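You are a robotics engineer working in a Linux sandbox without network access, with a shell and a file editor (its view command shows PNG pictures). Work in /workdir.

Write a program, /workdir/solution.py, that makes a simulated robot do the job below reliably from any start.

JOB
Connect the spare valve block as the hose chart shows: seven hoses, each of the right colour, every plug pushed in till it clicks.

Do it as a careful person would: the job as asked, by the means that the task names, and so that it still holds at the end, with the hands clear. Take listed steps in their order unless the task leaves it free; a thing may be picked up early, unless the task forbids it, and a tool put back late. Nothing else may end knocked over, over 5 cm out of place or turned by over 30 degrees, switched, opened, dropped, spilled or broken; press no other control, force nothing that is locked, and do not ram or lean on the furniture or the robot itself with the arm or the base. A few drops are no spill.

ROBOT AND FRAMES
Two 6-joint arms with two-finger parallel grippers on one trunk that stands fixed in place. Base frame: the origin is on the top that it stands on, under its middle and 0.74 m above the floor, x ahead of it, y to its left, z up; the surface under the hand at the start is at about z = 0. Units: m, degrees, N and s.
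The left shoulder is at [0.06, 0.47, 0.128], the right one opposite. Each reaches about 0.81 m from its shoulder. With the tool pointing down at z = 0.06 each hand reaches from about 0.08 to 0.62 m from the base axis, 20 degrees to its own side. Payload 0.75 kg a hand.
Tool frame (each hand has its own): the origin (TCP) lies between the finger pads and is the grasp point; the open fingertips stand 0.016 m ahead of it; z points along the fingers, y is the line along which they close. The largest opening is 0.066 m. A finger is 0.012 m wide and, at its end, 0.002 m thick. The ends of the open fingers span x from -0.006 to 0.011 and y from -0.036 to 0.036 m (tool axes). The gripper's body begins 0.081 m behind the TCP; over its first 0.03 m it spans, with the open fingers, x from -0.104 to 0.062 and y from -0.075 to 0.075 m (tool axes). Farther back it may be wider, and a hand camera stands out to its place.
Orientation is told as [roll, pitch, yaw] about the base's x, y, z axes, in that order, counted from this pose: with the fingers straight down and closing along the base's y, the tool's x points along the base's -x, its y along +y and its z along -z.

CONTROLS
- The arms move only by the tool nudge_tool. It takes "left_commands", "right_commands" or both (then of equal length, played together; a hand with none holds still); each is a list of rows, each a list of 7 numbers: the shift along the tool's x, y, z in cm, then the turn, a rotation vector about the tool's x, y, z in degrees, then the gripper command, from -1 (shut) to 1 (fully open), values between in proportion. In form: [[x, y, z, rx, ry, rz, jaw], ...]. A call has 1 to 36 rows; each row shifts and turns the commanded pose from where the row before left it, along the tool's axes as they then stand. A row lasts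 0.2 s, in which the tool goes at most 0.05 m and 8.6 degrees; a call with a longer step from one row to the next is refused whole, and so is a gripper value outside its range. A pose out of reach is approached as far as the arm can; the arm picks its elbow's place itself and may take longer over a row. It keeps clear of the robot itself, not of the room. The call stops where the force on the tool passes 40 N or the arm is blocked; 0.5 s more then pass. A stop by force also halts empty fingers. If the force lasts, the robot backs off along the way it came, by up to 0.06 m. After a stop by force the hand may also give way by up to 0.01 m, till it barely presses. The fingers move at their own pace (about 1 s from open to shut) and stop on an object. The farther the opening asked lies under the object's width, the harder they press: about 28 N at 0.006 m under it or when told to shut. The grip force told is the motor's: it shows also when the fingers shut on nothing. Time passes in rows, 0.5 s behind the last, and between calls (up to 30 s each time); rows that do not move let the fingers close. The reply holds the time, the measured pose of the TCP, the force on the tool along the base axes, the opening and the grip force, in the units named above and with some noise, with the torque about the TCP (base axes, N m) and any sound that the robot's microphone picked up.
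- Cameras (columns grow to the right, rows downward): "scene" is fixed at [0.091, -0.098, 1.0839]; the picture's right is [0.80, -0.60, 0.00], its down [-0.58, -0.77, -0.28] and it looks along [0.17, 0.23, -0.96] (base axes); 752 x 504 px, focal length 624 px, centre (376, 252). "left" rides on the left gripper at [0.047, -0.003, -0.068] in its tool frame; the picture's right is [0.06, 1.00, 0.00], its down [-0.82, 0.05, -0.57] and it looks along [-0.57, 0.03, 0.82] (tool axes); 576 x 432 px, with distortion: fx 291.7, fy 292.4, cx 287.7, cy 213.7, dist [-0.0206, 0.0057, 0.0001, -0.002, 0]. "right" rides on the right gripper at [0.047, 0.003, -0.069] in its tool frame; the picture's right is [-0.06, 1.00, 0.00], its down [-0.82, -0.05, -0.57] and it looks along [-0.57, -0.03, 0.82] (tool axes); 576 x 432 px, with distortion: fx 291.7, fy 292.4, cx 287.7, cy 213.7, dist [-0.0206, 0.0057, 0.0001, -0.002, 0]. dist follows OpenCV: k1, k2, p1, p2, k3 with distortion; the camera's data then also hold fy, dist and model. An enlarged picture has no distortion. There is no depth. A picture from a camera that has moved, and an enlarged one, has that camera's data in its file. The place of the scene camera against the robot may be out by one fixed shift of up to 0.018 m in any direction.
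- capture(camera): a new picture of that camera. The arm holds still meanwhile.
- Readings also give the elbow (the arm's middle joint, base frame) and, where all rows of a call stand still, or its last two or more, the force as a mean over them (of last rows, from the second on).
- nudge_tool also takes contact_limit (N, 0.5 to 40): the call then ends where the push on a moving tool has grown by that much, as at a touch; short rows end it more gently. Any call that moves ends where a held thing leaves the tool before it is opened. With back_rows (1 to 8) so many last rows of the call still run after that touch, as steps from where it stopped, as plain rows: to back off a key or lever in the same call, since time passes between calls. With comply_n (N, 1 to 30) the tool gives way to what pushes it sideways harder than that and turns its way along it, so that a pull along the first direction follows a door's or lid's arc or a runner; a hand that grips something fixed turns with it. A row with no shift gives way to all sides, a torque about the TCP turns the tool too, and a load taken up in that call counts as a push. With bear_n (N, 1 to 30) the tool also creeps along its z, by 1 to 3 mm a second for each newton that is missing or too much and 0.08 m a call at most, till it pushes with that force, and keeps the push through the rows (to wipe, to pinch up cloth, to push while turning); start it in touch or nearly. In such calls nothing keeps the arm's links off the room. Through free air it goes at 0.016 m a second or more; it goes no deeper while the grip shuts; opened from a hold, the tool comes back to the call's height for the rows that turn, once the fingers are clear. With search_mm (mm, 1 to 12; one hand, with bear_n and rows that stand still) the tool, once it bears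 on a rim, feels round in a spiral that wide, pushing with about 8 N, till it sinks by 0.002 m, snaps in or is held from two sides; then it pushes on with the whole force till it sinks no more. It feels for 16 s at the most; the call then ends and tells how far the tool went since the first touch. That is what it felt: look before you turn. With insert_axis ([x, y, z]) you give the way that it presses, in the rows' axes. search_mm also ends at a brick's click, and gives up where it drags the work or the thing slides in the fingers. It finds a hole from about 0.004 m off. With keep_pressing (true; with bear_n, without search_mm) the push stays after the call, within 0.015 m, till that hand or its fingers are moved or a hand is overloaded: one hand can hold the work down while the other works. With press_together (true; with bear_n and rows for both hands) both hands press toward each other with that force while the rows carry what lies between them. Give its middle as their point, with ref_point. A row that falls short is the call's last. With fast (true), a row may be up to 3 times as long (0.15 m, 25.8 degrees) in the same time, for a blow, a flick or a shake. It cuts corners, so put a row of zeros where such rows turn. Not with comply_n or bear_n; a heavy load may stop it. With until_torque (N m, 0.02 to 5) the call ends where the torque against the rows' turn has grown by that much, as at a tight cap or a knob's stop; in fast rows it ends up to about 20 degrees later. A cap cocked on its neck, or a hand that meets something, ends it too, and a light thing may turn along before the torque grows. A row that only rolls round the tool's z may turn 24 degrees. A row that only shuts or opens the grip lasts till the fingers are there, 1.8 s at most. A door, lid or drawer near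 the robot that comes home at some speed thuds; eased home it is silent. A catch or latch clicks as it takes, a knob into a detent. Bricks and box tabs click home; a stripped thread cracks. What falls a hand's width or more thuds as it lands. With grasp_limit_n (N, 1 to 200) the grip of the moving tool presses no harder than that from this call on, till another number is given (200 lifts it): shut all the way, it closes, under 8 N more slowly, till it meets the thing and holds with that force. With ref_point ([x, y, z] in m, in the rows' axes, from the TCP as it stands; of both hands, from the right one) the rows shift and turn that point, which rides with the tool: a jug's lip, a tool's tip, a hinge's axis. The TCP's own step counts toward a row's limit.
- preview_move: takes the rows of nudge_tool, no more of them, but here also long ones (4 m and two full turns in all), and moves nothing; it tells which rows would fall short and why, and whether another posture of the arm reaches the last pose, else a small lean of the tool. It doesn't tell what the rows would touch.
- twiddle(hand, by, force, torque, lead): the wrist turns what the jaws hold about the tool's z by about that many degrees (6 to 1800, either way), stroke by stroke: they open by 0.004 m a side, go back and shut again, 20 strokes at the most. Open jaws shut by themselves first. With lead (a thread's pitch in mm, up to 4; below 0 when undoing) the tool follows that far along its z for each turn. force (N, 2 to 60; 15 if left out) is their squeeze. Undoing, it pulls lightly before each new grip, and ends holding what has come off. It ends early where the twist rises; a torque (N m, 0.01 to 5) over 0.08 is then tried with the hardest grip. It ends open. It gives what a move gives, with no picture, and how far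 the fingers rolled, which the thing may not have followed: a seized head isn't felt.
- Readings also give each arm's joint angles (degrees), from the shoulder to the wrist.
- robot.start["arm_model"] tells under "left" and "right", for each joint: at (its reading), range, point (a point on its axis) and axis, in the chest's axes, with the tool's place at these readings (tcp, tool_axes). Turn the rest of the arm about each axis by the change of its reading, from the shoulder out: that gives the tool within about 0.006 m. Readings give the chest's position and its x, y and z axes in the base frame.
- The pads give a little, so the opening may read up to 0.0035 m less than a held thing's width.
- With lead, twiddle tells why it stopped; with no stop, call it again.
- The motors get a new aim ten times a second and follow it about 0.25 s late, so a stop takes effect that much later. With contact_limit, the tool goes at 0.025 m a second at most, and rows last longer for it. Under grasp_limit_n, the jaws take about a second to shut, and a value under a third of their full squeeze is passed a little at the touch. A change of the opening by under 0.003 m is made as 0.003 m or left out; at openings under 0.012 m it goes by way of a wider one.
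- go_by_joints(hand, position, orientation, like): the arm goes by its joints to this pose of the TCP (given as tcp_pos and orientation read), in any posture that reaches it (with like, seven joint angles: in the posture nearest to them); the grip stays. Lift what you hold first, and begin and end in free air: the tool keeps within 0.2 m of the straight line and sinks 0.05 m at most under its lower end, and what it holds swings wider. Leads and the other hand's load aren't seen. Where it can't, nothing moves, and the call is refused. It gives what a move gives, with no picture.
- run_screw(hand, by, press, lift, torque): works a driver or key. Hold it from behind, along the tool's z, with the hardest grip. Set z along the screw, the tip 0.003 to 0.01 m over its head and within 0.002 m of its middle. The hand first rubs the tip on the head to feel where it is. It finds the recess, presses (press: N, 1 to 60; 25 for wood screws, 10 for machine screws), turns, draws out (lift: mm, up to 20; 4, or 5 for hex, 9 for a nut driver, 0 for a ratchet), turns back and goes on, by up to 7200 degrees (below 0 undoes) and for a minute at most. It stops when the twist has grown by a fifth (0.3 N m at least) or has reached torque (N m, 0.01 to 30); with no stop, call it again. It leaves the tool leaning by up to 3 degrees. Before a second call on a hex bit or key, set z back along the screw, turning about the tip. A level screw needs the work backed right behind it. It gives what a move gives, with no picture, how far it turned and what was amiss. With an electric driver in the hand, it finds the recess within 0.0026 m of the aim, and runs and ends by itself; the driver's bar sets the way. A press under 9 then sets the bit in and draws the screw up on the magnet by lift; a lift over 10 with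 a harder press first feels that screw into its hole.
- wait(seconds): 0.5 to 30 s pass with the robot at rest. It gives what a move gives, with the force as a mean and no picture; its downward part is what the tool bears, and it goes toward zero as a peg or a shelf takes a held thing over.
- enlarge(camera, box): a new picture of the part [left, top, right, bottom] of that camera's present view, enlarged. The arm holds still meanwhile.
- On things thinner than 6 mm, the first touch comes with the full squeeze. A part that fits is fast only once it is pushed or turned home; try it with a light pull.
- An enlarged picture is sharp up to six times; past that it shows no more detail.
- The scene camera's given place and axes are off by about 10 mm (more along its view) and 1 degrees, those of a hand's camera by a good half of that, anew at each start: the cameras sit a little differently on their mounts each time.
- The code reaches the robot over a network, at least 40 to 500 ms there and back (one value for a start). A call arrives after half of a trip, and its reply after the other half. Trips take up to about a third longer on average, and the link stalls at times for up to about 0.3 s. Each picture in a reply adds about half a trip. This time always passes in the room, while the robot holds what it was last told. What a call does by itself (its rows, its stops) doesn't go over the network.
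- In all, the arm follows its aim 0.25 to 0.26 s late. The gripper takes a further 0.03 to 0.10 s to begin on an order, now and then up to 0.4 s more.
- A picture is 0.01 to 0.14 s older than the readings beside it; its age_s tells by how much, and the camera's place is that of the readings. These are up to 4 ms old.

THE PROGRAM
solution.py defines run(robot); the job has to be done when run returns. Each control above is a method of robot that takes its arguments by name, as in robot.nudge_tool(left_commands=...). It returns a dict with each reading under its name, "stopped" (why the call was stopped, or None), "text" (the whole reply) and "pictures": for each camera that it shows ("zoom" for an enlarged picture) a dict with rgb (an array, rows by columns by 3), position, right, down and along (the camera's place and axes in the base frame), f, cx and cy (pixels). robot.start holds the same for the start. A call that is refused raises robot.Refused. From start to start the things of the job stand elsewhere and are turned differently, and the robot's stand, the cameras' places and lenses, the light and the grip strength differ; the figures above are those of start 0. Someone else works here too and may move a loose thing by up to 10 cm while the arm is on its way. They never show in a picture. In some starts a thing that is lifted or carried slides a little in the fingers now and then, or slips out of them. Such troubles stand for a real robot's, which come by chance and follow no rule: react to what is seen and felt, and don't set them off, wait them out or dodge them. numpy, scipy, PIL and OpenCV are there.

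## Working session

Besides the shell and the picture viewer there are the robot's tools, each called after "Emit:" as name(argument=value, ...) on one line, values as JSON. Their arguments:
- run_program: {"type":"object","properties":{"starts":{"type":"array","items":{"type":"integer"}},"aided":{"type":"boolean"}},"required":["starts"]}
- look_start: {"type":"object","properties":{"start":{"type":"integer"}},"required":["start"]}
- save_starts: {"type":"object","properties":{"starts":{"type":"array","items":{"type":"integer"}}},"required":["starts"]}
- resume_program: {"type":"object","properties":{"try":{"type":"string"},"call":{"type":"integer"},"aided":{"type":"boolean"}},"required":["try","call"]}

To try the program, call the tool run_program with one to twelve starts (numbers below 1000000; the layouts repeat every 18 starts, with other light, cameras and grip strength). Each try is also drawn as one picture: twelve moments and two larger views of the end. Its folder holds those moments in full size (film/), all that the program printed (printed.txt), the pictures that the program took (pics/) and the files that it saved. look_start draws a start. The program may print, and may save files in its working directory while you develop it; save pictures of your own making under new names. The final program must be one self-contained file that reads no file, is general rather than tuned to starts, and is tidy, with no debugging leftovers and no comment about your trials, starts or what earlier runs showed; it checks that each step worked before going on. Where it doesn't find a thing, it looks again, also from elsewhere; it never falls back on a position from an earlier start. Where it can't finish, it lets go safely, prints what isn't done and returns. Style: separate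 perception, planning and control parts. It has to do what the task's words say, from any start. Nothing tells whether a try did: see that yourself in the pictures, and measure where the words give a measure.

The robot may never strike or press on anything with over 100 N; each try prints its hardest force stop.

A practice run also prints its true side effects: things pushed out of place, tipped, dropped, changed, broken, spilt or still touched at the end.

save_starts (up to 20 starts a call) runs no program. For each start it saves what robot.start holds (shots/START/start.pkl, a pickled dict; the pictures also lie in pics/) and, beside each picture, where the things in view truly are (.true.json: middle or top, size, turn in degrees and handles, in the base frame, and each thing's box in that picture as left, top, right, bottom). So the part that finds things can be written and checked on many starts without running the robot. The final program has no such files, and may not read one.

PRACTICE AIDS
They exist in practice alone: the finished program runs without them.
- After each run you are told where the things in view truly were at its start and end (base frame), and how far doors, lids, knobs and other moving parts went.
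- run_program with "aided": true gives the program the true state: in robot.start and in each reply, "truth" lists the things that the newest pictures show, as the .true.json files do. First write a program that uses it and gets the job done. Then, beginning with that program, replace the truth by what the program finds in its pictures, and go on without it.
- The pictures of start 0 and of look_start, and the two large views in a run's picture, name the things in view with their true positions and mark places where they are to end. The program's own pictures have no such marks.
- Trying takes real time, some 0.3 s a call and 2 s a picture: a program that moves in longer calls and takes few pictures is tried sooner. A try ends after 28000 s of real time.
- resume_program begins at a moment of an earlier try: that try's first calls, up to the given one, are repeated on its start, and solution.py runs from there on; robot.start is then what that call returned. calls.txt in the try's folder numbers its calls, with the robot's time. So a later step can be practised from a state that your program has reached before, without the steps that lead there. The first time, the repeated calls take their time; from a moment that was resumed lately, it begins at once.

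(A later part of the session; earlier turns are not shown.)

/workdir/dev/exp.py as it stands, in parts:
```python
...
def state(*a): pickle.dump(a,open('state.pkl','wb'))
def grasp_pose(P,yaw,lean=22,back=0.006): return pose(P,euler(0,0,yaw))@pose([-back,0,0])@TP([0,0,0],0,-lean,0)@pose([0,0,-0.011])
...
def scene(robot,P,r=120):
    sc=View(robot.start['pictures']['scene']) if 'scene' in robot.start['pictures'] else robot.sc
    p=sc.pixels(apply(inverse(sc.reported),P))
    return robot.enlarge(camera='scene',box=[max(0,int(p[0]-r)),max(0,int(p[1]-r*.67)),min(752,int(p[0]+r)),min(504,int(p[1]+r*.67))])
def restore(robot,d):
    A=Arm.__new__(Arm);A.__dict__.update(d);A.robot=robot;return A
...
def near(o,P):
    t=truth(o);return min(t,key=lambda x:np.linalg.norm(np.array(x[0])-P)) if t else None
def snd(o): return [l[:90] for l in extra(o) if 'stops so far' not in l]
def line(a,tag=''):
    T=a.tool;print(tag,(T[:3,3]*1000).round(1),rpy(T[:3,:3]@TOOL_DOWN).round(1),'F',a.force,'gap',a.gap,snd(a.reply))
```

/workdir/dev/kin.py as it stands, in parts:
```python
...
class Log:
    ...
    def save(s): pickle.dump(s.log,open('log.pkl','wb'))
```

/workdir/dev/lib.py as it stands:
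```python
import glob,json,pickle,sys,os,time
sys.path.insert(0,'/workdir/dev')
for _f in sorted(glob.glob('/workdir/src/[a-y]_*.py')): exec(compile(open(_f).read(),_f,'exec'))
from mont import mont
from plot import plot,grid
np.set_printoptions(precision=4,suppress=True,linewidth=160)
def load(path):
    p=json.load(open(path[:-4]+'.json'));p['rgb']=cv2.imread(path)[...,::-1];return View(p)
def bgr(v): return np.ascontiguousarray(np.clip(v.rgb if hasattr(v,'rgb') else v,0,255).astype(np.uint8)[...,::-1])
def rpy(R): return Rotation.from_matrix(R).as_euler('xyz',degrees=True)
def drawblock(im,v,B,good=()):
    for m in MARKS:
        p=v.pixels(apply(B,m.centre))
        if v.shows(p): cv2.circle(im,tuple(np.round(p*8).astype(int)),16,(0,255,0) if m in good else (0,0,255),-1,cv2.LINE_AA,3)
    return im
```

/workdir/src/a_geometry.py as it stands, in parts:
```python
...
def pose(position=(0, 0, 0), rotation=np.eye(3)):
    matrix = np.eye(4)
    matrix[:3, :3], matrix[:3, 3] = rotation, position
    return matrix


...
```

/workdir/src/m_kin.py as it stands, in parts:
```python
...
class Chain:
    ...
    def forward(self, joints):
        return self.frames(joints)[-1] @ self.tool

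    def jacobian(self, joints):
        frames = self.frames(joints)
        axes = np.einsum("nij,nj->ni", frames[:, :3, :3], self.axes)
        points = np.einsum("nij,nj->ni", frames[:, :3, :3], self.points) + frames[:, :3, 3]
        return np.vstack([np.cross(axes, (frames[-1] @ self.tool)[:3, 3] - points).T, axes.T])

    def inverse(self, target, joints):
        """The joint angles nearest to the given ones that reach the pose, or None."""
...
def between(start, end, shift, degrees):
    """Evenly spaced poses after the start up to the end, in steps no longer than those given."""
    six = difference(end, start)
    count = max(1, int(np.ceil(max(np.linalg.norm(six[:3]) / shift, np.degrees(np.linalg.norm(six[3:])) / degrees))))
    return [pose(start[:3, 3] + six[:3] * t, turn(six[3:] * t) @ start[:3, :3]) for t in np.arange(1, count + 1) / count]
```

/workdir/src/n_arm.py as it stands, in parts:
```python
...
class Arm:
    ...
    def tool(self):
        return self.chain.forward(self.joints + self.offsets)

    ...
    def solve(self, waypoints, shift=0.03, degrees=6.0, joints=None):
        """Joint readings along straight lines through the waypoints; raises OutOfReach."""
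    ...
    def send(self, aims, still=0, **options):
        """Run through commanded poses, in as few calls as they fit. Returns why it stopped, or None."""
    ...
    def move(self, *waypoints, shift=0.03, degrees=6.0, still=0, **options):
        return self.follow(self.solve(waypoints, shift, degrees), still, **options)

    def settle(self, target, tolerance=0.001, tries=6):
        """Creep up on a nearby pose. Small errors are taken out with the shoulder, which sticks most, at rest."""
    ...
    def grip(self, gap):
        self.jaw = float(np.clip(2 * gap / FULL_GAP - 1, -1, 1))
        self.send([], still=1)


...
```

Emit:
resume_program(try="009_start14", call=35, aided=true)

```text
start 14: the program ran to its end; ended at 76 s after 23 calls; force stops 0; side effects: air pluga is still touched; picture: runs/014_start14/film.png
truly, at the start (base frame, m): blue air hose middle [0.524, 0.232, 0.004]; hose plug middle [0.383, 0.227, 0.007], turned -88.0 degrees; hose plug middle [0.665, 0.236, 0.007], turned -88.0 degrees; blue air hose middle [0.394, 0.265, 0.004]; hose plug middle [0.253, 0.266, 0.007], turned -90.0 degrees; hose plug middle [0.535, 0.265, 0.007], turned -90.0 degrees; blue air hose middle [0.356, 0.207, 0.004]; hose plug middle [0.215, 0.211, 0.007], turned -92.0 degrees; hose plug middle [0.497, 0.203, 0.007], turned -92.0 degrees; blue air hose middle [0.316, 0.142, 0.004]; hose plug middle [0.175, 0.135, 0.007], turned -87.0 degrees; hose plug middle [0.457, 0.149, 0.007], turned -87.0 degrees; black air hose middle [0.382, -0.176, 0.004]; hose plug middle [0.242, -0.167, 0.007], turned -94.0 degrees; hose plug middle [0.523, -0.186, 0.007], turned -94.0 degrees; black air hose middle [0.391, -0.245, 0.004]
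truly, at the end (base frame, m): blue air hose middle [0.524, 0.232, 0.004]; hose plug middle [0.383, 0.227, 0.007], turned -88.0 degrees; blue air hose middle [0.394, 0.265, 0.004]; hose plug middle [0.253, 0.266, 0.007], turned -90.0 degrees; blue air hose middle [0.356, 0.208, 0.004]; hose plug middle [0.215, 0.212, 0.007], turned -92.0 degrees; blue air hose middle [0.212, 0.07, 0.011]; hose plug middle [0.352, 0.068, 0.025], turned 89.0 degrees; hose plug middle [0.071, 0.074, 0.007], turned 88.0 degrees; black air hose middle [0.382, -0.176, 0.004]; hose plug middle [0.242, -0.167, 0.007], turned -94.0 degrees; hose plug middle [0.523, -0.186, 0.007], turned -94.0 degrees; black air hose middle [0.391, -0.245, 0.004]; hose plug middle [0.25, -0.246, 0.007], turned -90.0 degrees; hose plug middle [0.532, -0.245, 0.007], turned -90.0 degrees; red air hose middle [0.426, -0.277, 0.004]
 [366.7  89.3  43.3] [ -0.7 -22.2   0.5] F [-7.4  8.6  0.2] gap 0.0144 []
pushed [377.3  88.9  45.1] [ -1.2 -21.9   0.9] F [-27.   12.8  -2.9] gap 0.0144 []
     ([0.394, 0.087, 0.035], 90.0, 88)
relaxed [377.4  88.5  45.1] [ -1.3 -21.9   1. ] F [-0.8  0.8 -0.7] gap 0.0144 []
     ([0.394, 0.087, 0.035], 91.0, 88)
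0 [377.3  88.4  45. ] [ -1.3 -22.    1.1] F [-0.9  5.2 -1.7] gap 0.0144 []
     ([0.394, 0.087, 0.035], 91.0, 88)
1 [377.3  88.4  45. ] [ -1.2 -21.9   0.9] F [ 5.2 -3.1  1.8] gap 0.0144 []
     ([0.394, 0.087, 0.035], 90.0, 88)
2 [377.3  88.4  44.9] [ -1.2 -22.    0.9] F [ 4.6  1.1 -0.4] gap 0.0144 []
     ([0.394, 0.087, 0.035], 91.0, 88)
3 [377.5  88.3  44.9] [ -1.3 -22.    1. ] F [11.3 -5.3  3.3] gap 0.0144 []
     ([0.394, 0.087, 0.035], 91.0, 88)
4 [377.4  88.3  44.8] [ -1.2 -22.    0.9] F [13.2 -3.7  1.6] gap 0.0144 []
     ([0.394, 0.087, 0.035], 91.0, 88)
5 [377.2  88.2  44.7] [ -1.3 -22.    1.1] F [14.5 -2.6  1.2] gap 0.0144 []
     ([0.394, 0.087, 0.034], 91.0, 89)
6 [358.1  78.7  41. ] [ -1.5 -20.5  -0.2] F [ 2.1 -0.7  2.1] gap 0.0144 []
     ([0.375, 0.077, 0.031], 91.0, 93)
7 [355.4  77.7  40. ] [ -1.3 -20.4  -0.5] F [ 3.  -4.8  3.1] gap 0.0144 []
     ([0.372, 0.076, 0.03], 90.0, 93)
8 [351.2  75.7  38.8] [ -1.4 -19.9  -0.8] F [ 1.4 -2.5  2.2] gap 0.0144 []
     ([0.367, 0.074, 0.029], 90.0, 92)
9 [347.8  74.1  38.3] [ -1.5 -19.8  -0.7] F [ 1.8 -0.9  1.4] gap 0.0144 []
     ([0.364, 0.073, 0.028], 90.0, 92)
10 [345.5  73.8  37.2] [ -1.3 -19.7  -1. ] F [ 4.3 -5.6  3.1] gap 0.0144 []
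     ([0.362, 0.072, 0.028], 90.0, 92)
11 [342.8  72.4  36.7] [ -1.3 -19.3  -1.3] F [-0.9  3.4  0.5] gap 0.0144 []
     ([0.359, 0.071, 0.027], 89.0, 92)
12 [339.1  70.3  36.5] [ -1.4 -19.2  -1.5] F [ 2.7 -2.   2.4] gap 0.0144 []
     ([0.355, 0.068, 0.026], 89.0, 92)
13 [336.   69.6  34.8] [ -1.4 -18.9  -1.8] F [ 3.4 -4.1  2.2] gap 0.0144 []
     ([0.352, 0.068, 0.025], 89.0, 91)
```

```bash
cd /workdir; cat > solution.py <<'E'
import sys;sys.path.insert(0,'/workdir/dev')
from exp import *
def run(robot):
    robot=Log(robot)
    try: main(robot)
    finally: robot.save()
K=np.array([200,250,300,100,250,10.])
def ln(L,tag,P):
    T=L.tool;print(tag,(T[:3,3]*1000).round(1),'F',L.reply.get('left_mean force'),near(L.reply,P),snd(L.reply))
def main(robot):
    d,B,robot.sc=pickle.load(open('/workdir/runs/009_start14/state.pkl','rb'));L=restore(robot,d)
    H=B@pose(PORTS['1'])@grasp_pose([-0.02,0.0015,0],0)
    L.settle(pose([-0.006,0,0.001])@H,0.001,8);line(L)
    P=[0.39,0.088,0.03]
    qc=L.chain.inverse(L.aim,L.joints)
    def step(f,tag):
        nonlocal qc
        J=L.chain.jacobian(L.joints)
        qc=qc+f*0.5*(J[:3].T@np.array([1,0,0])/K+np.linalg.solve(J,[0.001,0,0,0,0,0]))
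        L.send([L.chain.forward(qc)],still=2);ln(L,tag,P)
    s=0
    for top in (12,18,24,32):
        while s<top: s+=1.5;step(1.5,'in %.1f'%s)
        x=L.tool[0,3]
        while L.tool[0,3]>x-0.003 and s>-20: s-=1.5;step(-1.5,'  out %.1f'%s)
E
```

```text
(no output)
```

Emit:
resume_program(try="009_start14", call=35, aided=true)

```text
start 14: the program ran to its end; ended at 228 s after 150 calls; force stops 0; side effects: air pluga is still touched; picture: runs/015_start14/film.png
truly, at the start (base frame, m): blue air hose middle [0.524, 0.232, 0.004]; hose plug middle [0.383, 0.227, 0.007], turned -88.0 degrees; hose plug middle [0.665, 0.236, 0.007], turned -88.0 degrees; blue air hose middle [0.394, 0.265, 0.004]; hose plug middle [0.253, 0.266, 0.007], turned -90.0 degrees; hose plug middle [0.535, 0.265, 0.007], turned -90.0 degrees; blue air hose middle [0.356, 0.207, 0.004]; hose plug middle [0.215, 0.211, 0.007], turned -92.0 degrees; hose plug middle [0.497, 0.203, 0.007], turned -92.0 degrees; blue air hose middle [0.316, 0.142, 0.004]; hose plug middle [0.175, 0.135, 0.007], turned -87.0 degrees; hose plug middle [0.457, 0.149, 0.007], turned -87.0 degrees; black air hose middle [0.382, -0.176, 0.004]; hose plug middle [0.242, -0.167, 0.007], turned -94.0 degrees; hose plug middle [0.523, -0.186, 0.007], turned -94.0 degrees; black air hose middle [0.391, -0.245, 0.004]
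truly, at the end (base frame, m): blue air hose middle [0.524, 0.232, 0.004]; hose plug middle [0.383, 0.227, 0.007], turned -88.0 degrees; blue air hose middle [0.394, 0.265, 0.004]; hose plug middle [0.253, 0.266, 0.007], turned -90.0 degrees; blue air hose middle [0.356, 0.208, 0.004]; hose plug middle [0.215, 0.212, 0.007], turned -92.0 degrees; blue air hose middle [0.238, 0.083, 0.011]; hose plug middle [0.377, 0.083, 0.029], turned 94.0 degrees; hose plug middle [0.097, 0.076, 0.008], turned 93.0 degrees; black air hose middle [0.382, -0.176, 0.004]; hose plug middle [0.242, -0.167, 0.007], turned -94.0 degrees; hose plug middle [0.523, -0.186, 0.007], turned -94.0 degrees; black air hose middle [0.391, -0.245, 0.004]; hose plug middle [0.25, -0.246, 0.007], turned -90.0 degrees; hose plug middle [0.532, -0.245, 0.007], turned -90.0 degrees; red air hose middle [0.426, -0.277, 0.004]
, 1.73] ([0.395, 0.086, 0.034], 92.0, 89) []
  out 28.5 [378.7  88.3  44.2] F [-20.14, 12.25, 1.72] ([0.395, 0.086, 0.034], 92.0, 89) []
  out 27.0 [378.7  88.3  44.1] F [-16.26, 5.73, 4.04] ([0.395, 0.086, 0.034], 92.0, 90) []
  out 25.5 [378.7  88.3  44.1] F [-14.55, 5.65, 3.27] ([0.395, 0.086, 0.034], 92.0, 90) []
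  out 24.0 [378.7  88.2  44. ] F [-10.29, 0.8, 3.3] ([0.395, 0.086, 0.034], 92.0, 90) []
  out 22.5 [378.7  88.2  43.9] F [-9.34, -1.3, 4.57] ([0.395, 0.086, 0.034], 92.0, 90) []
  out 21.0 [378.7  88.2  43.8] F [-5.46, -5.09, 4.92] ([0.395, 0.086, 0.034], 92.0, 90) []
  out 19.5 [378.7  87.9  43.7] F [-3.46, -7.16, 4.46] ([0.395, 0.086, 0.034], 92.0, 91) []
  out 18.0 [378.6  87.9  43.5] F [-1.28, -9.1, 5.33] ([0.395, 0.086, 0.034], 92.0, 91) []
  out 16.5 [378.7  88.   43.4] F [0.39, -10.32, 5.5] ([0.395, 0.086, 0.034], 92.0, 91) []
  out 15.0 [378.7  88.   43.3] F [1.2, -9.74, 4.37] ([0.395, 0.087, 0.034], 92.0, 91) []
  out 13.5 [378.6  88.   43.3] F [-1.7, -0.65, -0.9] ([0.395, 0.087, 0.034], 92.0, 91) []
  out 12.0 [378.6  88.   43.3] F [2.08, -4.36, -0.17] ([0.395, 0.087, 0.034], 92.0, 91) []
  out 10.5 [378.4  88.2  43.1] F [3.58, -9.73, 2.67] ([0.395, 0.087, 0.033], 91.0, 92) []
  out 9.0 [378.4  88.3  43.1] F [6.15, -12.29, 2.4] ([0.395, 0.087, 0.033], 91.0, 92) []
  out 7.5 [378.4  88.3  43. ] F [9.34, -13.49, 2.61] ([0.395, 0.087, 0.033], 91.0, 92) []
  out 6.0 [378.3  88.3  42.9] F [9.84, -12.79, 2.36] ([0.395, 0.087, 0.033], 91.0, 92) []
  out 4.5 [378.3  88.3  43. ] F [11.28, -14.13, 1.66] ([0.395, 0.087, 0.033], 91.0, 92) []
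  out 3.0 [378.3  88.3  42.8] F [13.81, -15.6, 1.19] ([0.395, 0.087, 0.033], 91.0, 92) []
  out 1.5 [378.2  88.4  42.8] F [14.98, -14.94, -0.3] ([0.395, 0.087, 0.033], 91.0, 92) []
  out 0.0 [378.1  88.5  42.8] F [15.35, -13.1, -1.76] ([0.395, 0.087, 0.033], 90.0, 92) []
  out -1.5 [378.   88.7  42.9] F [16.82, -13.33, -1.3] ([0.395, 0.087, 0.033], 90.0, 92) []
  out -3.0 [378.2  88.9  42.9] F [17.89, -13.9, -1.58] ([0.395, 0.087, 0.033], 90.0, 92) []
  out -4.5 [378.1  89.   42.9] F [19.07, -13.57, -2.24] ([0.395, 0.087, 0.033], 90.0, 92) []
  out -6.0 [378.1  88.9  42.8] F [23.51, -19.2, -1.48] ([0.395, 0.087, 0.033], 89.0, 92) []
  out -7.5 [378.   89.   42.8] F [23.53, -18.51, -1.26] ([0.395, 0.087, 0.033], 89.0, 92) []
  out -9.0 [377.9  89.   42.8] F [25.89, -20.25, -1.5] ([0.395, 0.087, 0.033], 89.0, 92) []
  out -10.5 [359.9  84.4  37.2] F [13.55, -12.12, -2.45] ([0.377, 0.083, 0.029], 94.0, 96) []
```

```bash
cd /workdir; cat runs/015*/printed.txt | cut -c1-150
```

```text
 [366.5  88.8  43.3] [ -0.8 -22.1   0.5] F [-7.4  8.5  0.1] gap 0.0144 []
in 1.5 [368.1  89.4  43.5] F [-6.57, 9.15, 0.19] ([0.385, 0.088, 0.033], 90.0, 90) []
in 3.0 [370.   88.7  45. ] F [-7.03, 10.31, -0.26] ([0.387, 0.087, 0.035], 90.0, 90) []
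in 4.5 [370.3  88.7  45.1] F [-8.19, 10.87, -0.15] ([0.387, 0.087, 0.035], 90.0, 90) []
in 6.0 [370.4  88.8  45. ] F [-9.61, 11.83, -1.63] ([0.387, 0.087, 0.035], 89.0, 90) []
in 7.5 [371.   89.   45.2] F [-9.05, 10.81, -1.11] ([0.388, 0.087, 0.035], 90.0, 88) []
in 9.0 [371.7  88.9  45. ] F [-10.98, 12.89, -1.27] ([0.389, 0.087, 0.035], 90.0, 88) []
in 10.5 [372.   88.9  45. ] F [-11.82, 13.17, -2.22] ([0.389, 0.087, 0.035], 90.0, 88) []
in 12.0 [372.5  88.6  45.1] F [-13.56, 14.75, -1.74] ([0.389, 0.087, 0.035], 90.0, 88) []
  out 10.5 [372.6  88.5  45.2] F [-12.69, 14.42, -1.75] ([0.389, 0.087, 0.035], 90.0, 88) []
  out 9.0 [372.7  88.3  45.2] F [-5.76, 4.53, 1.08] ([0.39, 0.087, 0.035], 91.0, 88) []
  out 7.5 [372.6  88.2  45. ] F [-4.97, 5.12, 0.57] ([0.39, 0.087, 0.035], 91.0, 88) []
  out 6.0 [372.6  88.2  45.1] F [-1.93, 1.23, 1.38] ([0.39, 0.087, 0.035], 91.0, 88) []
  out 4.5 [372.7  88.3  43.7] F [3.16, -6.9, 3.78] ([0.39, 0.087, 0.034], 91.0, 90) []
  out 3.0 [372.7  88.3  43.7] F [-0.47, 2.62, -0.41] ([0.39, 0.087, 0.034], 91.0, 90) []
  out 1.5 [372.7  88.3  43.7] F [0.55, 3.26, -0.9] ([0.39, 0.087, 0.034], 91.0, 90) []
  out 0.0 [372.7  88.2  43.7] F [4.58, -0.94, -0.7] ([0.39, 0.087, 0.034], 91.0, 90) []
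  out -1.5 [372.4  88.3  43.6] F [5.74, -3.98, 0.09] ([0.389, 0.087, 0.034], 91.0, 90) []
  out -3.0 [372.3  88.3  43.6] F [7.27, -5.33, 1.81] ([0.389, 0.087, 0.034], 91.0, 91) []
  out -4.5 [366.4  85.5  42. ] F [5.73, -7.27, 0.71] ([0.383, 0.084, 0.033], 91.0, 91) []
in -3.0 [366.2  85.5  41.8] F [1.26, -2.72, -0.6] ([0.383, 0.084, 0.032], 91.0, 91) []
in -1.5 [366.3  85.8  41.8] F [1.16, -3.05, -0.32] ([0.383, 0.084, 0.032], 91.0, 91) []
in 0.0 [367.9  87.5  42.1] F [-1.31, 1.38, -1.43] ([0.385, 0.086, 0.032], 90.0, 91) []
in 1.5 [369.   88.3  42.1] F [-2.86, 3.0, -1.63] ([0.386, 0.087, 0.032], 90.0, 91) []
in 3.0 [369.4  88.4  42.3] F [-0.79, 0.35, 0.53] ([0.386, 0.087, 0.033], 90.0, 91) []
in 4.5 [370.4  88.8  42.3] F [-4.27, 4.96, -0.42] ([0.387, 0.087, 0.033], 91.0, 91) []
in 6.0 [370.9  88.9  42.5] F [-5.84, 5.53, -0.12] ([0.388, 0.087, 0.033], 90.0, 93) []
in 7.5 [371.2  88.7  42.7] F [-9.8, 12.53, -3.83] ([0.388, 0.087, 0.033], 90.0, 93) []
in 9.0 [371.6  88.7  42.8] F [-10.83, 12.34, -3.92] ([0.388, 0.087, 0.033], 90.0, 92) []
in 10.5 [372.2  88.7  43.5] F [-12.73, 14.33, -3.36] ([0.389, 0.087, 0.034], 90.0, 91) []
in 12.0 [372.5  88.7  43.5] F [-11.69, 10.86, -1.75] ([0.389, 0.087, 0.034], 90.0, 91) []
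in 13.5 [373.2  88.8  43.8] F [-15.01, 14.46, -3.36] ([0.39, 0.087, 0.034], 90.0, 91) []
in 15.0 [373.3  88.7  43.9] F [-13.7, 12.13, -2.38] ([0.39, 0.087, 0.034], 91.0, 91) []
in 16.5 [374.8  88.6  43.6] F [-15.43, 14.83, -2.29] ([0.391, 0.087, 0.034], 91.0, 91) []
in 18.0 [375.3  88.7  43.7] F [-13.9, 11.63, -2.83] ([0.392, 0.087, 0.034], 91.0, 91) []
  out 16.5 [375.5  88.7  43.9] F [-12.75, 10.3, -1.87] ([0.392, 0.087, 0.034], 91.0, 91) []
  out 15.0 [375.6  88.5  43.9] F [-8.65, 5.89, -0.85] ([0.392, 0.087, 0.034], 91.0, 91) []
  out 13.5 [375.7  88.4  43.9] F [-7.36, 5.94, -1.43] ([0.392, 0.087, 0.034], 91.0, 91) []
  out 12.0 [375.6  88.3  43.9] F [-3.48, 1.16, 0.35] ([0.392, 0.087, 0.034], 91.0, 91) []
  out 10.5 [375.6  88.3  43.8] F [-1.12, -2.03, 0.74] ([0.392, 0.087, 0.034], 91.0, 91) []
  out 9.0 [375.6  88.2  43.7] F [1.52, -7.3, 3.76] ([0.392, 0.087, 0.034], 91.0, 91) []
  out 7.5 [375.4  88.2  43.1] F [4.31, -9.19, 3.55] ([0.392, 0.087, 0.033], 91.0, 92) []
  out 6.0 [375.4  88.2  43. ] F [5.76, -10.32, 2.78] ([0.392, 0.087, 0.033], 91.0, 92) []
  out 4.5 [375.4  88.2  42.9] F [6.47, -10.03, 2.97] ([0.392, 0.087, 0.033], 91.0, 92) []
  out 3.0 [375.3  88.2  42.7] F [9.07, -11.84, 2.48] ([0.392, 0.087, 0.033], 91.0, 93) []
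  out 1.5 [375.4  88.5  42.5] F [10.1, -12.97, 2.93] ([0.392, 0.087, 0.033], 91.0, 93) []
  out 0.0 [375.3  88.4  42.5] F [11.63, -12.3, 0.55] ([0.392, 0.087, 0.033], 91.0, 93) []
  out -1.5 [375.3  88.5  42.4] F [13.72, -12.93, 0.22] ([0.392, 0.087, 0.033], 91.0, 93) []
  out -3.0 [375.2  88.6  42.4] F [9.2, -2.89, -3.79] ([0.392, 0.087, 0.033], 90.0, 93) []
  out -4.5 [374.6  88.6  42.2] F [10.81, -5.61, -1.72] ([0.392, 0.087, 0.033], 90.0, 93) []
  out -6.0 [374.1  88.6  42.3] F [14.34, -10.04, -0.39] ([0.391, 0.087, 0.033], 90.0, 93) []
  out -7.5 [363.3  84.   39.6] F [8.87, -8.27, -1.26] ([0.38, 0.082, 0.031], 90.0, 95) []
in -6.0 [362.9  84.2  39.5] F [3.26, -5.87, -2.28] ([0.38, 0.083, 0.03], 90.0, 95) []
in -4.5 [363.   84.5  39.4] F [1.04, -2.24, -2.62] ([0.38, 0.083, 0.03], 90.0, 95) []
in -3.0 [364.9  86.2  39.4] F [-1.11, 1.24, -3.04] ([0.382, 0.085, 0.03], 90.0, 94) []
in -1.5 [365.9  87.2  39.7] F [-1.78, 2.4, -3.51] ([0.383, 0.085, 0.031], 90.0, 94) []
in 0.0 [366.6  87.4  40. ] F [-2.75, 5.33, -2.93] ([0.383, 0.086, 0.031], 90.0, 95) []
in 1.5 [367.9  88.1  40.5] F [-4.15, 6.18, -3.5] ([0.385, 0.086, 0.031], 91.0, 95) []
in 3.0 [369.8  88.8  40.9] F [-5.56, 8.7, -3.39] ([0.387, 0.087, 0.032], 91.0, 95) []
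in 4.5 [370.6  88.8  41.5] F [-5.77, 8.33, -3.05] ([0.388, 0.087, 0.033], 90.0, 94) []
in 6.0 [370.6  88.8  41.6] F [-5.29, 6.12, -3.38] ([0.388, 0.087, 0.033], 90.0, 94) []
in 7.5 [371.   88.8  41.9] F [-10.17, 12.95, -4.06] ([0.388, 0.087, 0.033], 90.0, 94) []
in 9.0 [371.8  88.6  42.4] F [-7.35, 6.92, -2.01] ([0.389, 0.087, 0.033], 91.0, 93) []
in 10.5 [371.9  88.6  42.4] F [-6.9, 6.13, -1.42] ([0.389, 0.087, 0.033], 91.0, 93) []
in 12.0 [372.3  88.7  42.5] F [-11.27, 9.48, -1.71] ([0.389, 0.087, 0.033], 91.0, 93) []
in 13.5 [372.6  88.8  42.5] F [-13.16, 11.62, -2.92] ([0.39, 0.087, 0.033], 90.0, 93) []
in 15.0 [373.1  88.8  42.5] F [-14.39, 11.92, -2.57] ([0.39, 0.087, 0.033], 90.0, 93) []
in 16.5 [373.5  88.9  42.5] F [-14.79, 12.22, -2.5] ([0.39, 0.087, 0.033], 90.0, 93) []
in 18.0 [375.4  88.9  43.8] F [-16.04, 13.69, -3.88] ([0.392, 0.087, 0.034], 90.0, 91) []
in 19.5 [375.8  88.8  44. ] F [-13.43, 9.38, -1.2] ([0.393, 0.087, 0.034], 90.0, 91) []
in 21.0 [376.1  88.7  43.7] F [-14.9, 9.84, -0.69] ([0.393, 0.087, 0.034], 91.0, 91) []
in 22.5 [376.3  88.6  43.7] F [-18.08, 13.93, -1.4] ([0.393, 0.087, 0.034], 91.0, 91) []
in 24.0 [376.5  88.6  43.8] F [-19.43, 14.73, -2.35] ([0.393, 0.087, 0.034], 91.0, 91) []
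  out 22.5 [376.5  88.6  43.6] F [-16.05, 8.94, 0.13] ([0.393, 0.087, 0.034], 91.0, 91) []
  out 21.0 [376.5  88.5  43.6] F [-12.12, 5.09, 0.83] ([0.393, 0.087, 0.034], 91.0, 91) []
  out 19.5 [376.6  88.5  43.6] F [-14.44, 10.05, -1.66] ([0.393, 0.087, 0.034], 91.0, 91) []
  out 18.0 [376.7  88.4  43.6] F [-12.66, 8.67, 0.37] ([0.393, 0.087, 0.034], 91.0, 91) []
  out 16.5 [376.6  88.4  43.6] F [-7.48, 3.52, 1.12] ([0.393, 0.087, 0.034], 91.0, 91) []
  out 15.0 [376.7  88.3  43.5] F [-4.53, -0.66, 1.11] ([0.393, 0.087, 0.034], 91.0, 91) []
  out 13.5 [376.6  88.3  43.5] F [-3.25, -0.56, -0.08] ([0.393, 0.087, 0.034], 91.0, 91) []
  out 12.0 [376.6  88.3  43.5] F [-6.07, 4.54, 0.35] ([0.393, 0.087, 0.034], 91.0, 91) []
  out 10.5 [376.6  88.3  43.4] F [0.76, -4.96, 1.31] ([0.393, 0.087, 0.034], 91.0, 91) []
  out 9.0 [376.6  88.4  43.5] F [2.08, -5.03, 0.56] ([0.393, 0.087, 0.034], 91.0, 91) []
  out 7.5 [376.5  88.4  43.3] F [5.5, -8.24, 2.5] ([0.393, 0.087, 0.034], 91.0, 91) []
  out 6.0 [376.5  88.4  43.2] F [6.34, -7.96, 0.86] ([0.393, 0.087, 0.034], 91.0, 91) []
  out 4.5 [376.5  88.4  43.4] F [7.7, -10.73, 2.05] ([0.393, 0.087, 0.034], 91.0, 91) []
  out 3.0 [376.4  88.5  43.3] F [10.41, -11.85, 1.41] ([0.393, 0.087, 0.033], 91.0, 92) []
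  out 1.5 [376.5  88.5  43.2] F [11.66, -11.78, -0.07] ([0.393, 0.087, 0.033], 91.0, 92) []
  out 0.0 [376.4  88.7  43. ] F [11.54, -13.08, 1.73] ([0.393, 0.087, 0.033], 90.0, 92) []
  out -1.5 [376.3  88.9  43.1] F [10.0, -5.58, -3.34] ([0.393, 0.087, 0.033], 90.0, 92) []
  out -3.0 [376.2  88.9  43.1] F [11.82, -5.95, -2.74] ([0.393, 0.087, 0.033], 90.0, 92) []
  out -4.5 [374.6  88.5  43. ] F [11.73, -7.25, -0.9] ([0.392, 0.087, 0.033], 90.0, 92) []
  out -6.0 [373.8  88.8  42.7] F [13.56, -10.46, 0.61] ([0.391, 0.087, 0.033], 90.0, 93) []
  out -7.5 [364.   84.3  40.3] F [6.85, -7.46, -0.38] ([0.381, 0.082, 0.031], 90.0, 94) []
in -6.0 [363.7  84.5  40. ] F [5.05, -8.17, -1.13] ([0.38, 0.083, 0.031], 90.0, 94) []
in -4.5 [364.1  85.1  40. ] F [2.59, -5.93, -0.88] ([0.381, 0.083, 0.031], 90.0, 94) []
in -3.0 [364.7  85.8  39.9] F [-1.41, 1.71, -2.89] ([0.382, 0.084, 0.031], 90.0, 94) []
in -1.5 [365.9  86.5  40.1] F [-3.03, 4.22, -3.16] ([0.383, 0.085, 0.031], 90.0, 94) []
in 0.0 [366.5  86.8  40.4] F [-0.46, 0.36, -1.09] ([0.383, 0.085, 0.031], 91.0, 94) []
in 1.5 [367.7  87.6  40.6] F [-3.71, 5.04, -2.37] ([0.385, 0.086, 0.031], 91.0, 94) []
in 3.0 [369.7  88.3  41.2] F [-5.05, 7.96, -3.58] ([0.387, 0.087, 0.032], 91.0, 94) []
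in 4.5 [370.7  88.6  41.7] F [-5.85, 7.96, -2.9] ([0.388, 0.087, 0.033], 91.0, 94) []
in 6.0 [371.1  88.6  41.8] F [-5.48, 4.75, -2.27] ([0.388, 0.087, 0.033], 91.0, 94) []
in 7.5 [371.2  88.7  42. ] F [-7.92, 8.72, -2.67] ([0.388, 0.087, 0.033], 91.0, 94) []
in 9.0 [371.6  88.8  42. ] F [-8.68, 8.31, -2.02] ([0.389, 0.087, 0.033], 90.0, 94) []
in 10.5 [372.   88.9  42.1] F [-9.43, 8.84, -2.25] ([0.389, 0.087, 0.033], 90.0, 94) []
in 12.0 [372.5  88.9  42.2] F [-10.35, 9.29, -2.37] ([0.389, 0.087, 0.033], 91.0, 94) []
in 13.5 [372.6  88.7  42.2] F [-11.95, 9.55, -2.4] ([0.39, 0.087, 0.033], 91.0, 93) []
in 15.0 [373.1  88.7  42.3] F [-14.14, 10.52, -2.3] ([0.39, 0.087, 0.033], 91.0, 93) []
in 16.5 [375.   88.8  43.5] F [-15.12, 13.16, -3.08] ([0.392, 0.087, 0.034], 91.0, 91) []
in 18.0 [375.5  88.8  43.5] F [-14.53, 12.8, -2.27] ([0.392, 0.087, 0.034], 91.0, 91) []
in 19.5 [375.8  88.6  43.9] F [-16.93, 14.66, -3.06] ([0.393, 0.087, 0.034], 91.0, 90) []
in 21.0 [376.1  88.7  44. ] F [-18.37, 13.91, -1.48] ([0.393, 0.087, 0.034], 91.0, 90) []
in 22.5 [376.3  88.6  44. ] F [-17.26, 13.31, -0.63] ([0.393, 0.087, 0.034], 91.0, 90) []
in 24.0 [376.4  88.8  44.1] F [-18.79, 13.92, -0.6] ([0.393, 0.087, 0.034], 91.0, 90) []
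in 25.5 [376.7  88.7  44.1] F [-20.43, 13.77, -0.19] ([0.394, 0.087, 0.034], 91.0, 90) []
in 27.0 [376.9  88.7  44.1] F [-22.5, 15.37, -1.41] ([0.394, 0.087, 0.034], 91.0, 90) []
in 28.5 [377.5  88.4  44.3] F [-23.67, 15.27, -0.91] ([0.394, 0.087, 0.034], 91.0, 90) []
in 30.0 [378.   88.2  44.3] F [-26.71, 18.64, -0.43] ([0.394, 0.086, 0.034], 92.0, 89) []
in 31.5 [378.   88.2  44.4] F [-26.87, 18.26, -1.42] ([0.394, 0.086, 0.034], 92.0, 89) []
in 33.0 [378.5  88.5  44.3] F [-26.79, 16.76, 0.06] ([0.395, 0.086, 0.034], 92.0, 89) []
  out 31.5 [378.6  88.4  44.2] F [-22.04, 11.19, 2.87] ([0.395, 0.086, 0.034], 92.0, 89) []
  out 30.0 [378.7  88.3  44.2] F [-21.76, 13.13, 1.73] ([0.395, 0.086, 0.034], 92.0, 89) []
  out 28.5 [378.7  88.3  44.2] F [-20.14, 12.25, 1.72] ([0.395, 0.086, 0.034], 92.0, 89) []
  out 27.0 [378.7  88.3  44.1] F [-16.26, 5.73, 4.04] ([0.395, 0.086, 0.034], 92.0, 90) []
  out 25.5 [378.7  88.3  44.1] F [-14.55, 5.65, 3.27] ([0.395, 0.086, 0.034], 92.0, 90) []
  out 24.0 [378.7  88.2  44. ] F [-10.29, 0.8, 3.3] ([0.395, 0.086, 0.034], 92.0, 90) []
  out 22.5 [378.7  88.2  43.9] F [-9.34, -1.3, 4.57] ([0.395, 0.086, 0.034], 92.0, 90) []
  out 21.0 [378.7  88.2  43.8] F [-5.46, -5.09, 4.92] ([0.395, 0.086, 0.034], 92.0, 90) []
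  out 19.5 [378.7  87.9  43.7] F [-3.46, -7.16, 4.46] ([0.395, 0.086, 0.034], 92.0, 91) []
  out 18.0 [378.6  87.9  43.5] F [-1.28, -9.1, 5.33] ([0.395, 0.086, 0.034], 92.0, 91) []
  out 16.5 [378.7  88.   43.4] F [0.39, -10.32, 5.5] ([0.395, 0.086, 0.034], 92.0, 91) []
  out 15.0 [378.7  88.   43.3] F [1.2, -9.74, 4.37] ([0.395, 0.087, 0.034], 92.0, 91) []
  out 13.5 [378.6  88.   43.3] F [-1.7, -0.65, -0.9] ([0.395, 0.087, 0.034], 92.0, 91) []
  out 12.0 [378.6  88.   43.3] F [2.08, -4.36, -0.17] ([0.395, 0.087, 0.034], 92.0, 91) []
  out 10.5 [378.4  88.2  43.1] F [3.58, -9.73, 2.67] ([0.395, 0.087, 0.033], 91.0, 92) []
  out 9.0 [378.4  88.3  43.1] F [6.15, -12.29, 2.4] ([0.395, 0.087, 0.033], 91.0, 92) []
  out 7.5 [378.4  88.3  43. ] F [9.34, -13.49, 2.61] ([0.395, 0.087, 0.033], 91.0, 92) []
  out 6.0 [378.3  88.3  42.9] F [9.84, -12.79, 2.36] ([0.395, 0.087, 0.033], 91.0, 92) []
  out 4.5 [378.3  88.3  43. ] F [11.28, -14.13, 1.66] ([0.395, 0.087, 0.033], 91.0, 92) []
  out 3.0 [378.3  88.3  42.8] F [13.81, -15.6, 1.19] ([0.395, 0.087, 0.033], 91.0, 92) []
  out 1.5 [378.2  88.4  42.8] F [14.98, -14.94, -0.3] ([0.395, 0.087, 0.033], 91.0, 92) []
  out 0.0 [378.1  88.5  42.8] F [15.35, -13.1, -1.76] ([0.395, 0.087, 0.033], 90.0, 92) []
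  out -1.5 [378.   88.7  42.9] F [16.82, -13.33, -1.3] ([0.395, 0.087, 0.033], 90.0, 92) []
  out -3.0 [378.2  88.9  42.9] F [17.89, -13.9, -1.58] ([0.395, 0.087, 0.033], 90.0, 92) []
  out -4.5 [378.1  89.   42.9] F [19.07, -13.57, -2.24] ([0.395, 0.087, 0.033], 90.0, 92) []
  out -6.0 [378.1  88.9  42.8] F [23.51, -19.2, -1.48] ([0.395, 0.087, 0.033], 89.0, 92) []
  out -7.5 [378.   89.   42.8] F [23.53, -18.51, -1.26] ([0.395, 0.087, 0.033], 89.0, 92) []
  out -9.0 [377.9  89.   42.8] F [25.89, -20.25, -1.5] ([0.395, 0.087, 0.033], 89.0, 92) []
  out -10.5 [359.9  84.4  37.2] F [13.55, -12.12, -2.45] ([0.377, 0.083, 0.029], 94.0, 96) []
```

```bash
cd /workdir; cat > solution.py <<'E'
import sys;sys.path.insert(0,'/workdir/dev')
from exp import *
def run(robot):
    robot=Log(robot)
    try: main(robot)
    finally: robot.save()
K=np.array([200,250,300,100,250,10.])
def ln(L,tag,P):
    T=L.tool;print(tag,(T[:3,3]*1000).round(1),rpy(T[:3,:3]@TOOL_DOWN).round(1),'F',L.reply.get('left_mean force'),near(L.reply,P),snd(L.reply))
def main(robot):
    d,B,robot.sc=pickle.load(open('/workdir/runs/009_start14/state.pkl','rb'));L=restore(robot,d)
    H=B@pose(PORTS['1'])@grasp_pose([-0.02,0.0015,0],0)
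    L.settle(pose([-0.006,0,0.001])@H,0.001,8);line(L)
    P=[0.39,0.088,0.03]
    qc=L.chain.inverse(L.aim,L.joints)
    J=L.chain.jacobian(L.joints)
    qc=qc+22*0.5*(J[:3].T@np.array([1,0,0])/K+np.linalg.solve(J,[0.001,0,0,0,0,0]))
    L.send(between(L.aim,L.chain.forward(qc),0.003,3),still=2);ln(L,'in',P)
    L.send([L.chain.forward(L.joints)],still=2);ln(L,'relax',P)
    q0=L.joints.copy();J=L.chain.jacobian(q0)
    for f in (20,26):
      for a in (5,10):
        for k in range(8):
            F=[f,a*np.cos(k*np.pi/4),a*np.sin(k*np.pi/4)]
            L.send([L.chain.forward(q0+J[:3].T@F/K)],still=2);ln(L,np.round(F),P)
    scene(robot,P,40)
E
```

```text
(no output)
```

Emit:
resume_program(try="009_start14", call=35, aided=true)

```text
start 14: the program ran to its end; ended at 93 s after 36 calls; force stops 0; side effects: air pluga is still touched; picture: runs/016_start14/film.png
truly, at the start (base frame, m): blue air hose middle [0.524, 0.232, 0.004]; hose plug middle [0.383, 0.227, 0.007], turned -88.0 degrees; hose plug middle [0.665, 0.236, 0.007], turned -88.0 degrees; blue air hose middle [0.394, 0.265, 0.004]; hose plug middle [0.253, 0.266, 0.007], turned -90.0 degrees; hose plug middle [0.535, 0.265, 0.007], turned -90.0 degrees; blue air hose middle [0.356, 0.207, 0.004]; hose plug middle [0.215, 0.211, 0.007], turned -92.0 degrees; hose plug middle [0.497, 0.203, 0.007], turned -92.0 degrees; blue air hose middle [0.316, 0.142, 0.004]; hose plug middle [0.175, 0.135, 0.007], turned -87.0 degrees; hose plug middle [0.457, 0.149, 0.007], turned -87.0 degrees; black air hose middle [0.382, -0.176, 0.004]; hose plug middle [0.242, -0.167, 0.007], turned -94.0 degrees; hose plug middle [0.523, -0.186, 0.007], turned -94.0 degrees; black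 air hose middle [0.391, -0.245, 0.004]
truly, at the end (base frame, m): blue air hose middle [0.524, 0.232, 0.004]; hose plug middle [0.383, 0.227, 0.007], turned -88.0 degrees; blue air hose middle [0.394, 0.265, 0.004]; hose plug middle [0.253, 0.266, 0.007], turned -90.0 degrees; blue air hose middle [0.356, 0.208, 0.004]; hose plug middle [0.215, 0.212, 0.007], turned -92.0 degrees; blue air hose middle [0.255, 0.083, 0.018]; hose plug middle [0.395, 0.087, 0.034], turned 90.0 degrees; hose plug middle [0.115, 0.074, 0.007], turned 94.0 degrees; black air hose middle [0.382, -0.176, 0.004]; hose plug middle [0.242, -0.167, 0.007], turned -94.0 degrees; hose plug middle [0.523, -0.186, 0.007], turned -94.0 degrees; black air hose middle [0.391, -0.245, 0.004]; hose plug middle [0.25, -0.246, 0.007], turned -90.0 degrees; hose plug middle [0.532, -0.245, 0.007], turned -90.0 degrees; red air hose middle [0.426, -0.277, 0.004]
-1.1 -21.7   1.5] F [-18.35, 6.46, -9.16] ([0.394, 0.087, 0.035], 90.0, 87) []
[20. -7.  7.] [378.   88.5  45.8] [ -1.3 -21.8   1.8] F [-18.95, 13.8, -8.45] ([0.394, 0.087, 0.035], 91.0, 87) []
[ 20. -10.   0.] [378.1  88.3  45.8] [ -1.3 -21.8   1.7] F [-13.9, 5.36, -0.36] ([0.394, 0.087, 0.035], 91.0, 87) []
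[20. -7. -7.] [378.1  88.2  45.6] [ -1.3 -21.8   1.7] F [-18.0, 11.88, 1.97] ([0.394, 0.087, 0.035], 91.0, 87) []
[ 20.  -0. -10.] [378.6  88.6  45. ] [ -1.3 -21.8   1.7] F [-11.67, -3.4, 8.33] ([0.394, 0.087, 0.034], 91.0, 89) []
[20.  7. -7.] [378.5  89.1  44.2] [ -0.9 -21.7   0.8] F [-14.81, -3.63, 3.72] ([0.394, 0.087, 0.034], 90.0, 90) []
[26.  5.  0.] [378.7  89.3  44.3] [ -0.9 -21.7   0.9] F [-20.24, -0.67, -1.75] ([0.395, 0.087, 0.034], 90.0, 90) []
[26.  4.  4.] [378.9  89.1  44.7] [ -1.  -21.7   1.2] F [-23.24, 5.46, -4.94] ([0.395, 0.087, 0.034], 90.0, 89) []
[26.  0.  5.] [379.3  88.8  45.1] [ -1.2 -21.7   1.4] F [-20.87, 3.88, -5.4] ([0.395, 0.087, 0.035], 91.0, 89) []
[26. -4.  4.] [379.5  88.7  45.2] [ -1.2 -21.7   1.6] F [-20.94, 8.33, -6.77] ([0.395, 0.087, 0.035], 91.0, 88) []
[26. -5.  0.] [379.5  88.6  45.2] [ -1.3 -21.7   1.7] F [-18.95, 5.11, -2.58] ([0.395, 0.087, 0.035], 91.0, 88) []
[26. -4. -4.] [379.5  88.6  45.2] [ -1.3 -21.7   1.8] F [-17.25, 2.56, 1.31] ([0.395, 0.087, 0.035], 91.0, 88) []
[26. -0. -5.] [379.5  88.6  45.1] [ -1.3 -21.7   1.8] F [-19.24, 3.89, 2.26] ([0.395, 0.087, 0.035], 91.0, 88) []
[26.  4. -4.] [379.6  88.8  45. ] [ -1.2 -21.7   1.5] F [-14.95, -7.65, 3.77] ([0.395, 0.087, 0.035], 91.0, 88) []
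[26. 10.  0.] [379.8  89.2  44.9] [ -1.1 -21.7   1.2] F [-19.64, -5.29, 0.23] ([0.395, 0.087, 0.034], 90.0, 89) []
[26.  7.  7.] [380.   89.3  45.2] [ -1.1 -21.8   1.4] F [-18.65, -2.8, -5.43] ([0.395, 0.087, 0.035], 90.0, 88) []
[26.  0. 10.] [380.1  89.2  45.7] [ -1.  -21.8   1.4] F [-21.81, 7.87, -12.52] ([0.395, 0.087, 0.035], 90.0, 87) []
[26. -7.  7.] [380.4  88.9  46. ] [ -1.1 -21.9   1.5] F [-17.61, 6.3, -8.97] ([0.395, 0.087, 0.035], 91.0, 87) []
[ 26. -10.   0.] [380.5  88.6  45.9] [ -1.3 -21.9   1.8] F [-15.03, 1.83, 0.01] ([0.395, 0.087, 0.035], 91.0, 87) []
[26. -7. -7.] [380.5  88.6  45.7] [ -1.3 -21.9   1.7] F [-15.14, 1.28, 3.78] ([0.395, 0.087, 0.035], 91.0, 87) []
[ 26.  -0. -10.] [380.6  88.8  45.5] [ -1.3 -21.8   1.7] F [-14.13, -3.03, 5.74] ([0.395, 0.087, 0.035], 91.0, 88) []
[26.  7. -7.] [380.5  89.3  45.2] [ -1.  -21.8   1.2] F [-14.14, -10.58, 6.45] ([0.395, 0.087, 0.035], 90.0, 88) []
```

```bash
cd /workdir; head -12 runs/016*/printed.txt | cut -c1-150
```

```text
 [366.4  89.4  42.7] [ -0.8 -22.1   0.5] F [-6.4  6.8 -0.3] gap 0.0144 []
in [376.7  88.6  45.1] [ -1.  -21.9   1. ] F [-20.41, 17.05, -1.22] ([0.393, 0.087, 0.035], 91.0, 88) []
relax [376.6  88.4  45.2] [ -1.  -21.9   1. ] F [-3.72, 6.06, -1.21] ([0.393, 0.087, 0.035], 91.0, 88) []
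[20.  5.  0.] [377.2  89.1  45.2] [ -1.  -21.9   1.1] F [-17.58, 0.77, -0.64] ([0.394, 0.087, 0.035], 90.0, 88) []
[20.  4.  4.] [376.9  89.3  45.5] [ -1.  -21.8   1.1] F [-20.11, 3.32, -3.08] ([0.394, 0.087, 0.035], 90.0, 88) []
[20.  0.  5.] [377.1  89.2  45.7] [ -1.  -21.8   1.2] F [-22.38, 11.14, -6.85] ([0.394, 0.087, 0.035], 90.0, 88) []
[20. -4.  4.] [377.1  89.   45.9] [ -1.  -21.8   1.2] F [-20.73, 12.02, -7.57] ([0.394, 0.087, 0.035], 90.0, 87) []
[20. -5.  0.] [377.2  88.8  45.9] [ -1.1 -21.7   1.4] F [-18.01, 7.83, -2.75] ([0.394, 0.087, 0.035], 91.0, 87) []
[20. -4. -4.] [377.2  88.9  45.8] [ -1.1 -21.7   1.5] F [-17.86, 6.27, 1.22] ([0.394, 0.087, 0.035], 91.0, 87) []
[20. -0. -5.] [377.2  88.9  45.7] [ -1.1 -21.7   1.3] F [-17.01, 1.52, 3.41] ([0.394, 0.087, 0.035], 91.0, 87) []
[20.  4. -4.] [377.3  89.   45.6] [ -1.  -21.7   1.2] F [-14.61, -4.18, 4.81] ([0.394, 0.087, 0.035], 91.0, 88) []
[20. 10.  0.] [377.7  89.3  45.4] [ -0.9 -21.7   0.9] F [-16.83, -4.56, 1.05] ([0.394, 0.087, 0.035], 90.0, 88) []
```

```bash
cd /workdir; cat > solution.py <<'E'
import sys;sys.path.insert(0,'/workdir/dev')
from exp import *
def run(robot):
    robot=Log(robot)
    try: main(robot)
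    finally: robot.save()
K=np.array([200,250,300,100,250,10.])
def ln(L,tag,P):
    T=L.tool;print(tag,(T[:3,3]*1000).round(1),rpy(T[:3,:3]@TOOL_DOWN).round(1),'F',L.reply.get('left_mean force'),L.gap,near(L.reply,P),snd(L.reply))
def main(robot):
    d,B,robot.sc=pickle.load(open('/workdir/runs/009_start14/state.pkl','rb'));L=restore(robot,d)
    H=B@pose(PORTS['1'])@grasp_pose([-0.02,0.0015,0],0)
    L.settle(pose([-0.006,0,0.001])@H,0.001,8);line(L)
    P=[0.39,0.088,0.03]
    qc=L.chain.inverse(L.aim,L.joints)
    J=L.chain.jacobian(L.joints)
    qc=qc+26*0.5*(J[:3].T@np.array([1,0,0])/K+np.linalg.solve(J,[0.001,0,0,0,0,0]))
    L.send(between(L.aim,L.chain.forward(qc),0.003,3),still=2);ln(L,'in',P)
    L.send([L.chain.forward(L.joints)],still=2);ln(L,'relax',P)
    L.grip(0.022)
    T=pose([-0.019,0,-0.005])@L.tool
    L.move(T,shift=0.005);L.settle(T,0.001,4);ln(L,'back',P)
    L.grip(0.0085);ln(L,'closed',P);scene(robot,P,40)
    qc=L.chain.inverse(L.aim,L.joints);T0=L.tool
    for i in range(30):
        J=L.chain.jacobian(L.joints)
        e=(T0[:3,3]-L.tool[:3,3])*1000
        qc=qc+J[:3].T@np.array([3,np.clip(1.0*e[1],-2,2),np.clip(1.0*e[2],-2,2)])/K
        L.send([L.chain.forward(qc)],still=2);ln(L,i,P)
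        if L.reply['stopped'] or snd(L.reply): break
    scene(robot,P,40)
    q0=L.joints.copy();J=L.chain.jacobian(q0)
    L.send([L.chain.forward(q0+J[:3].T@np.array([f,0,-0.1*f])/K) for f in (20,40,60,80,100)],still=2);ln(L,'hard',P)
    scene(robot,P,40)
E
```

```text
(no output)
```

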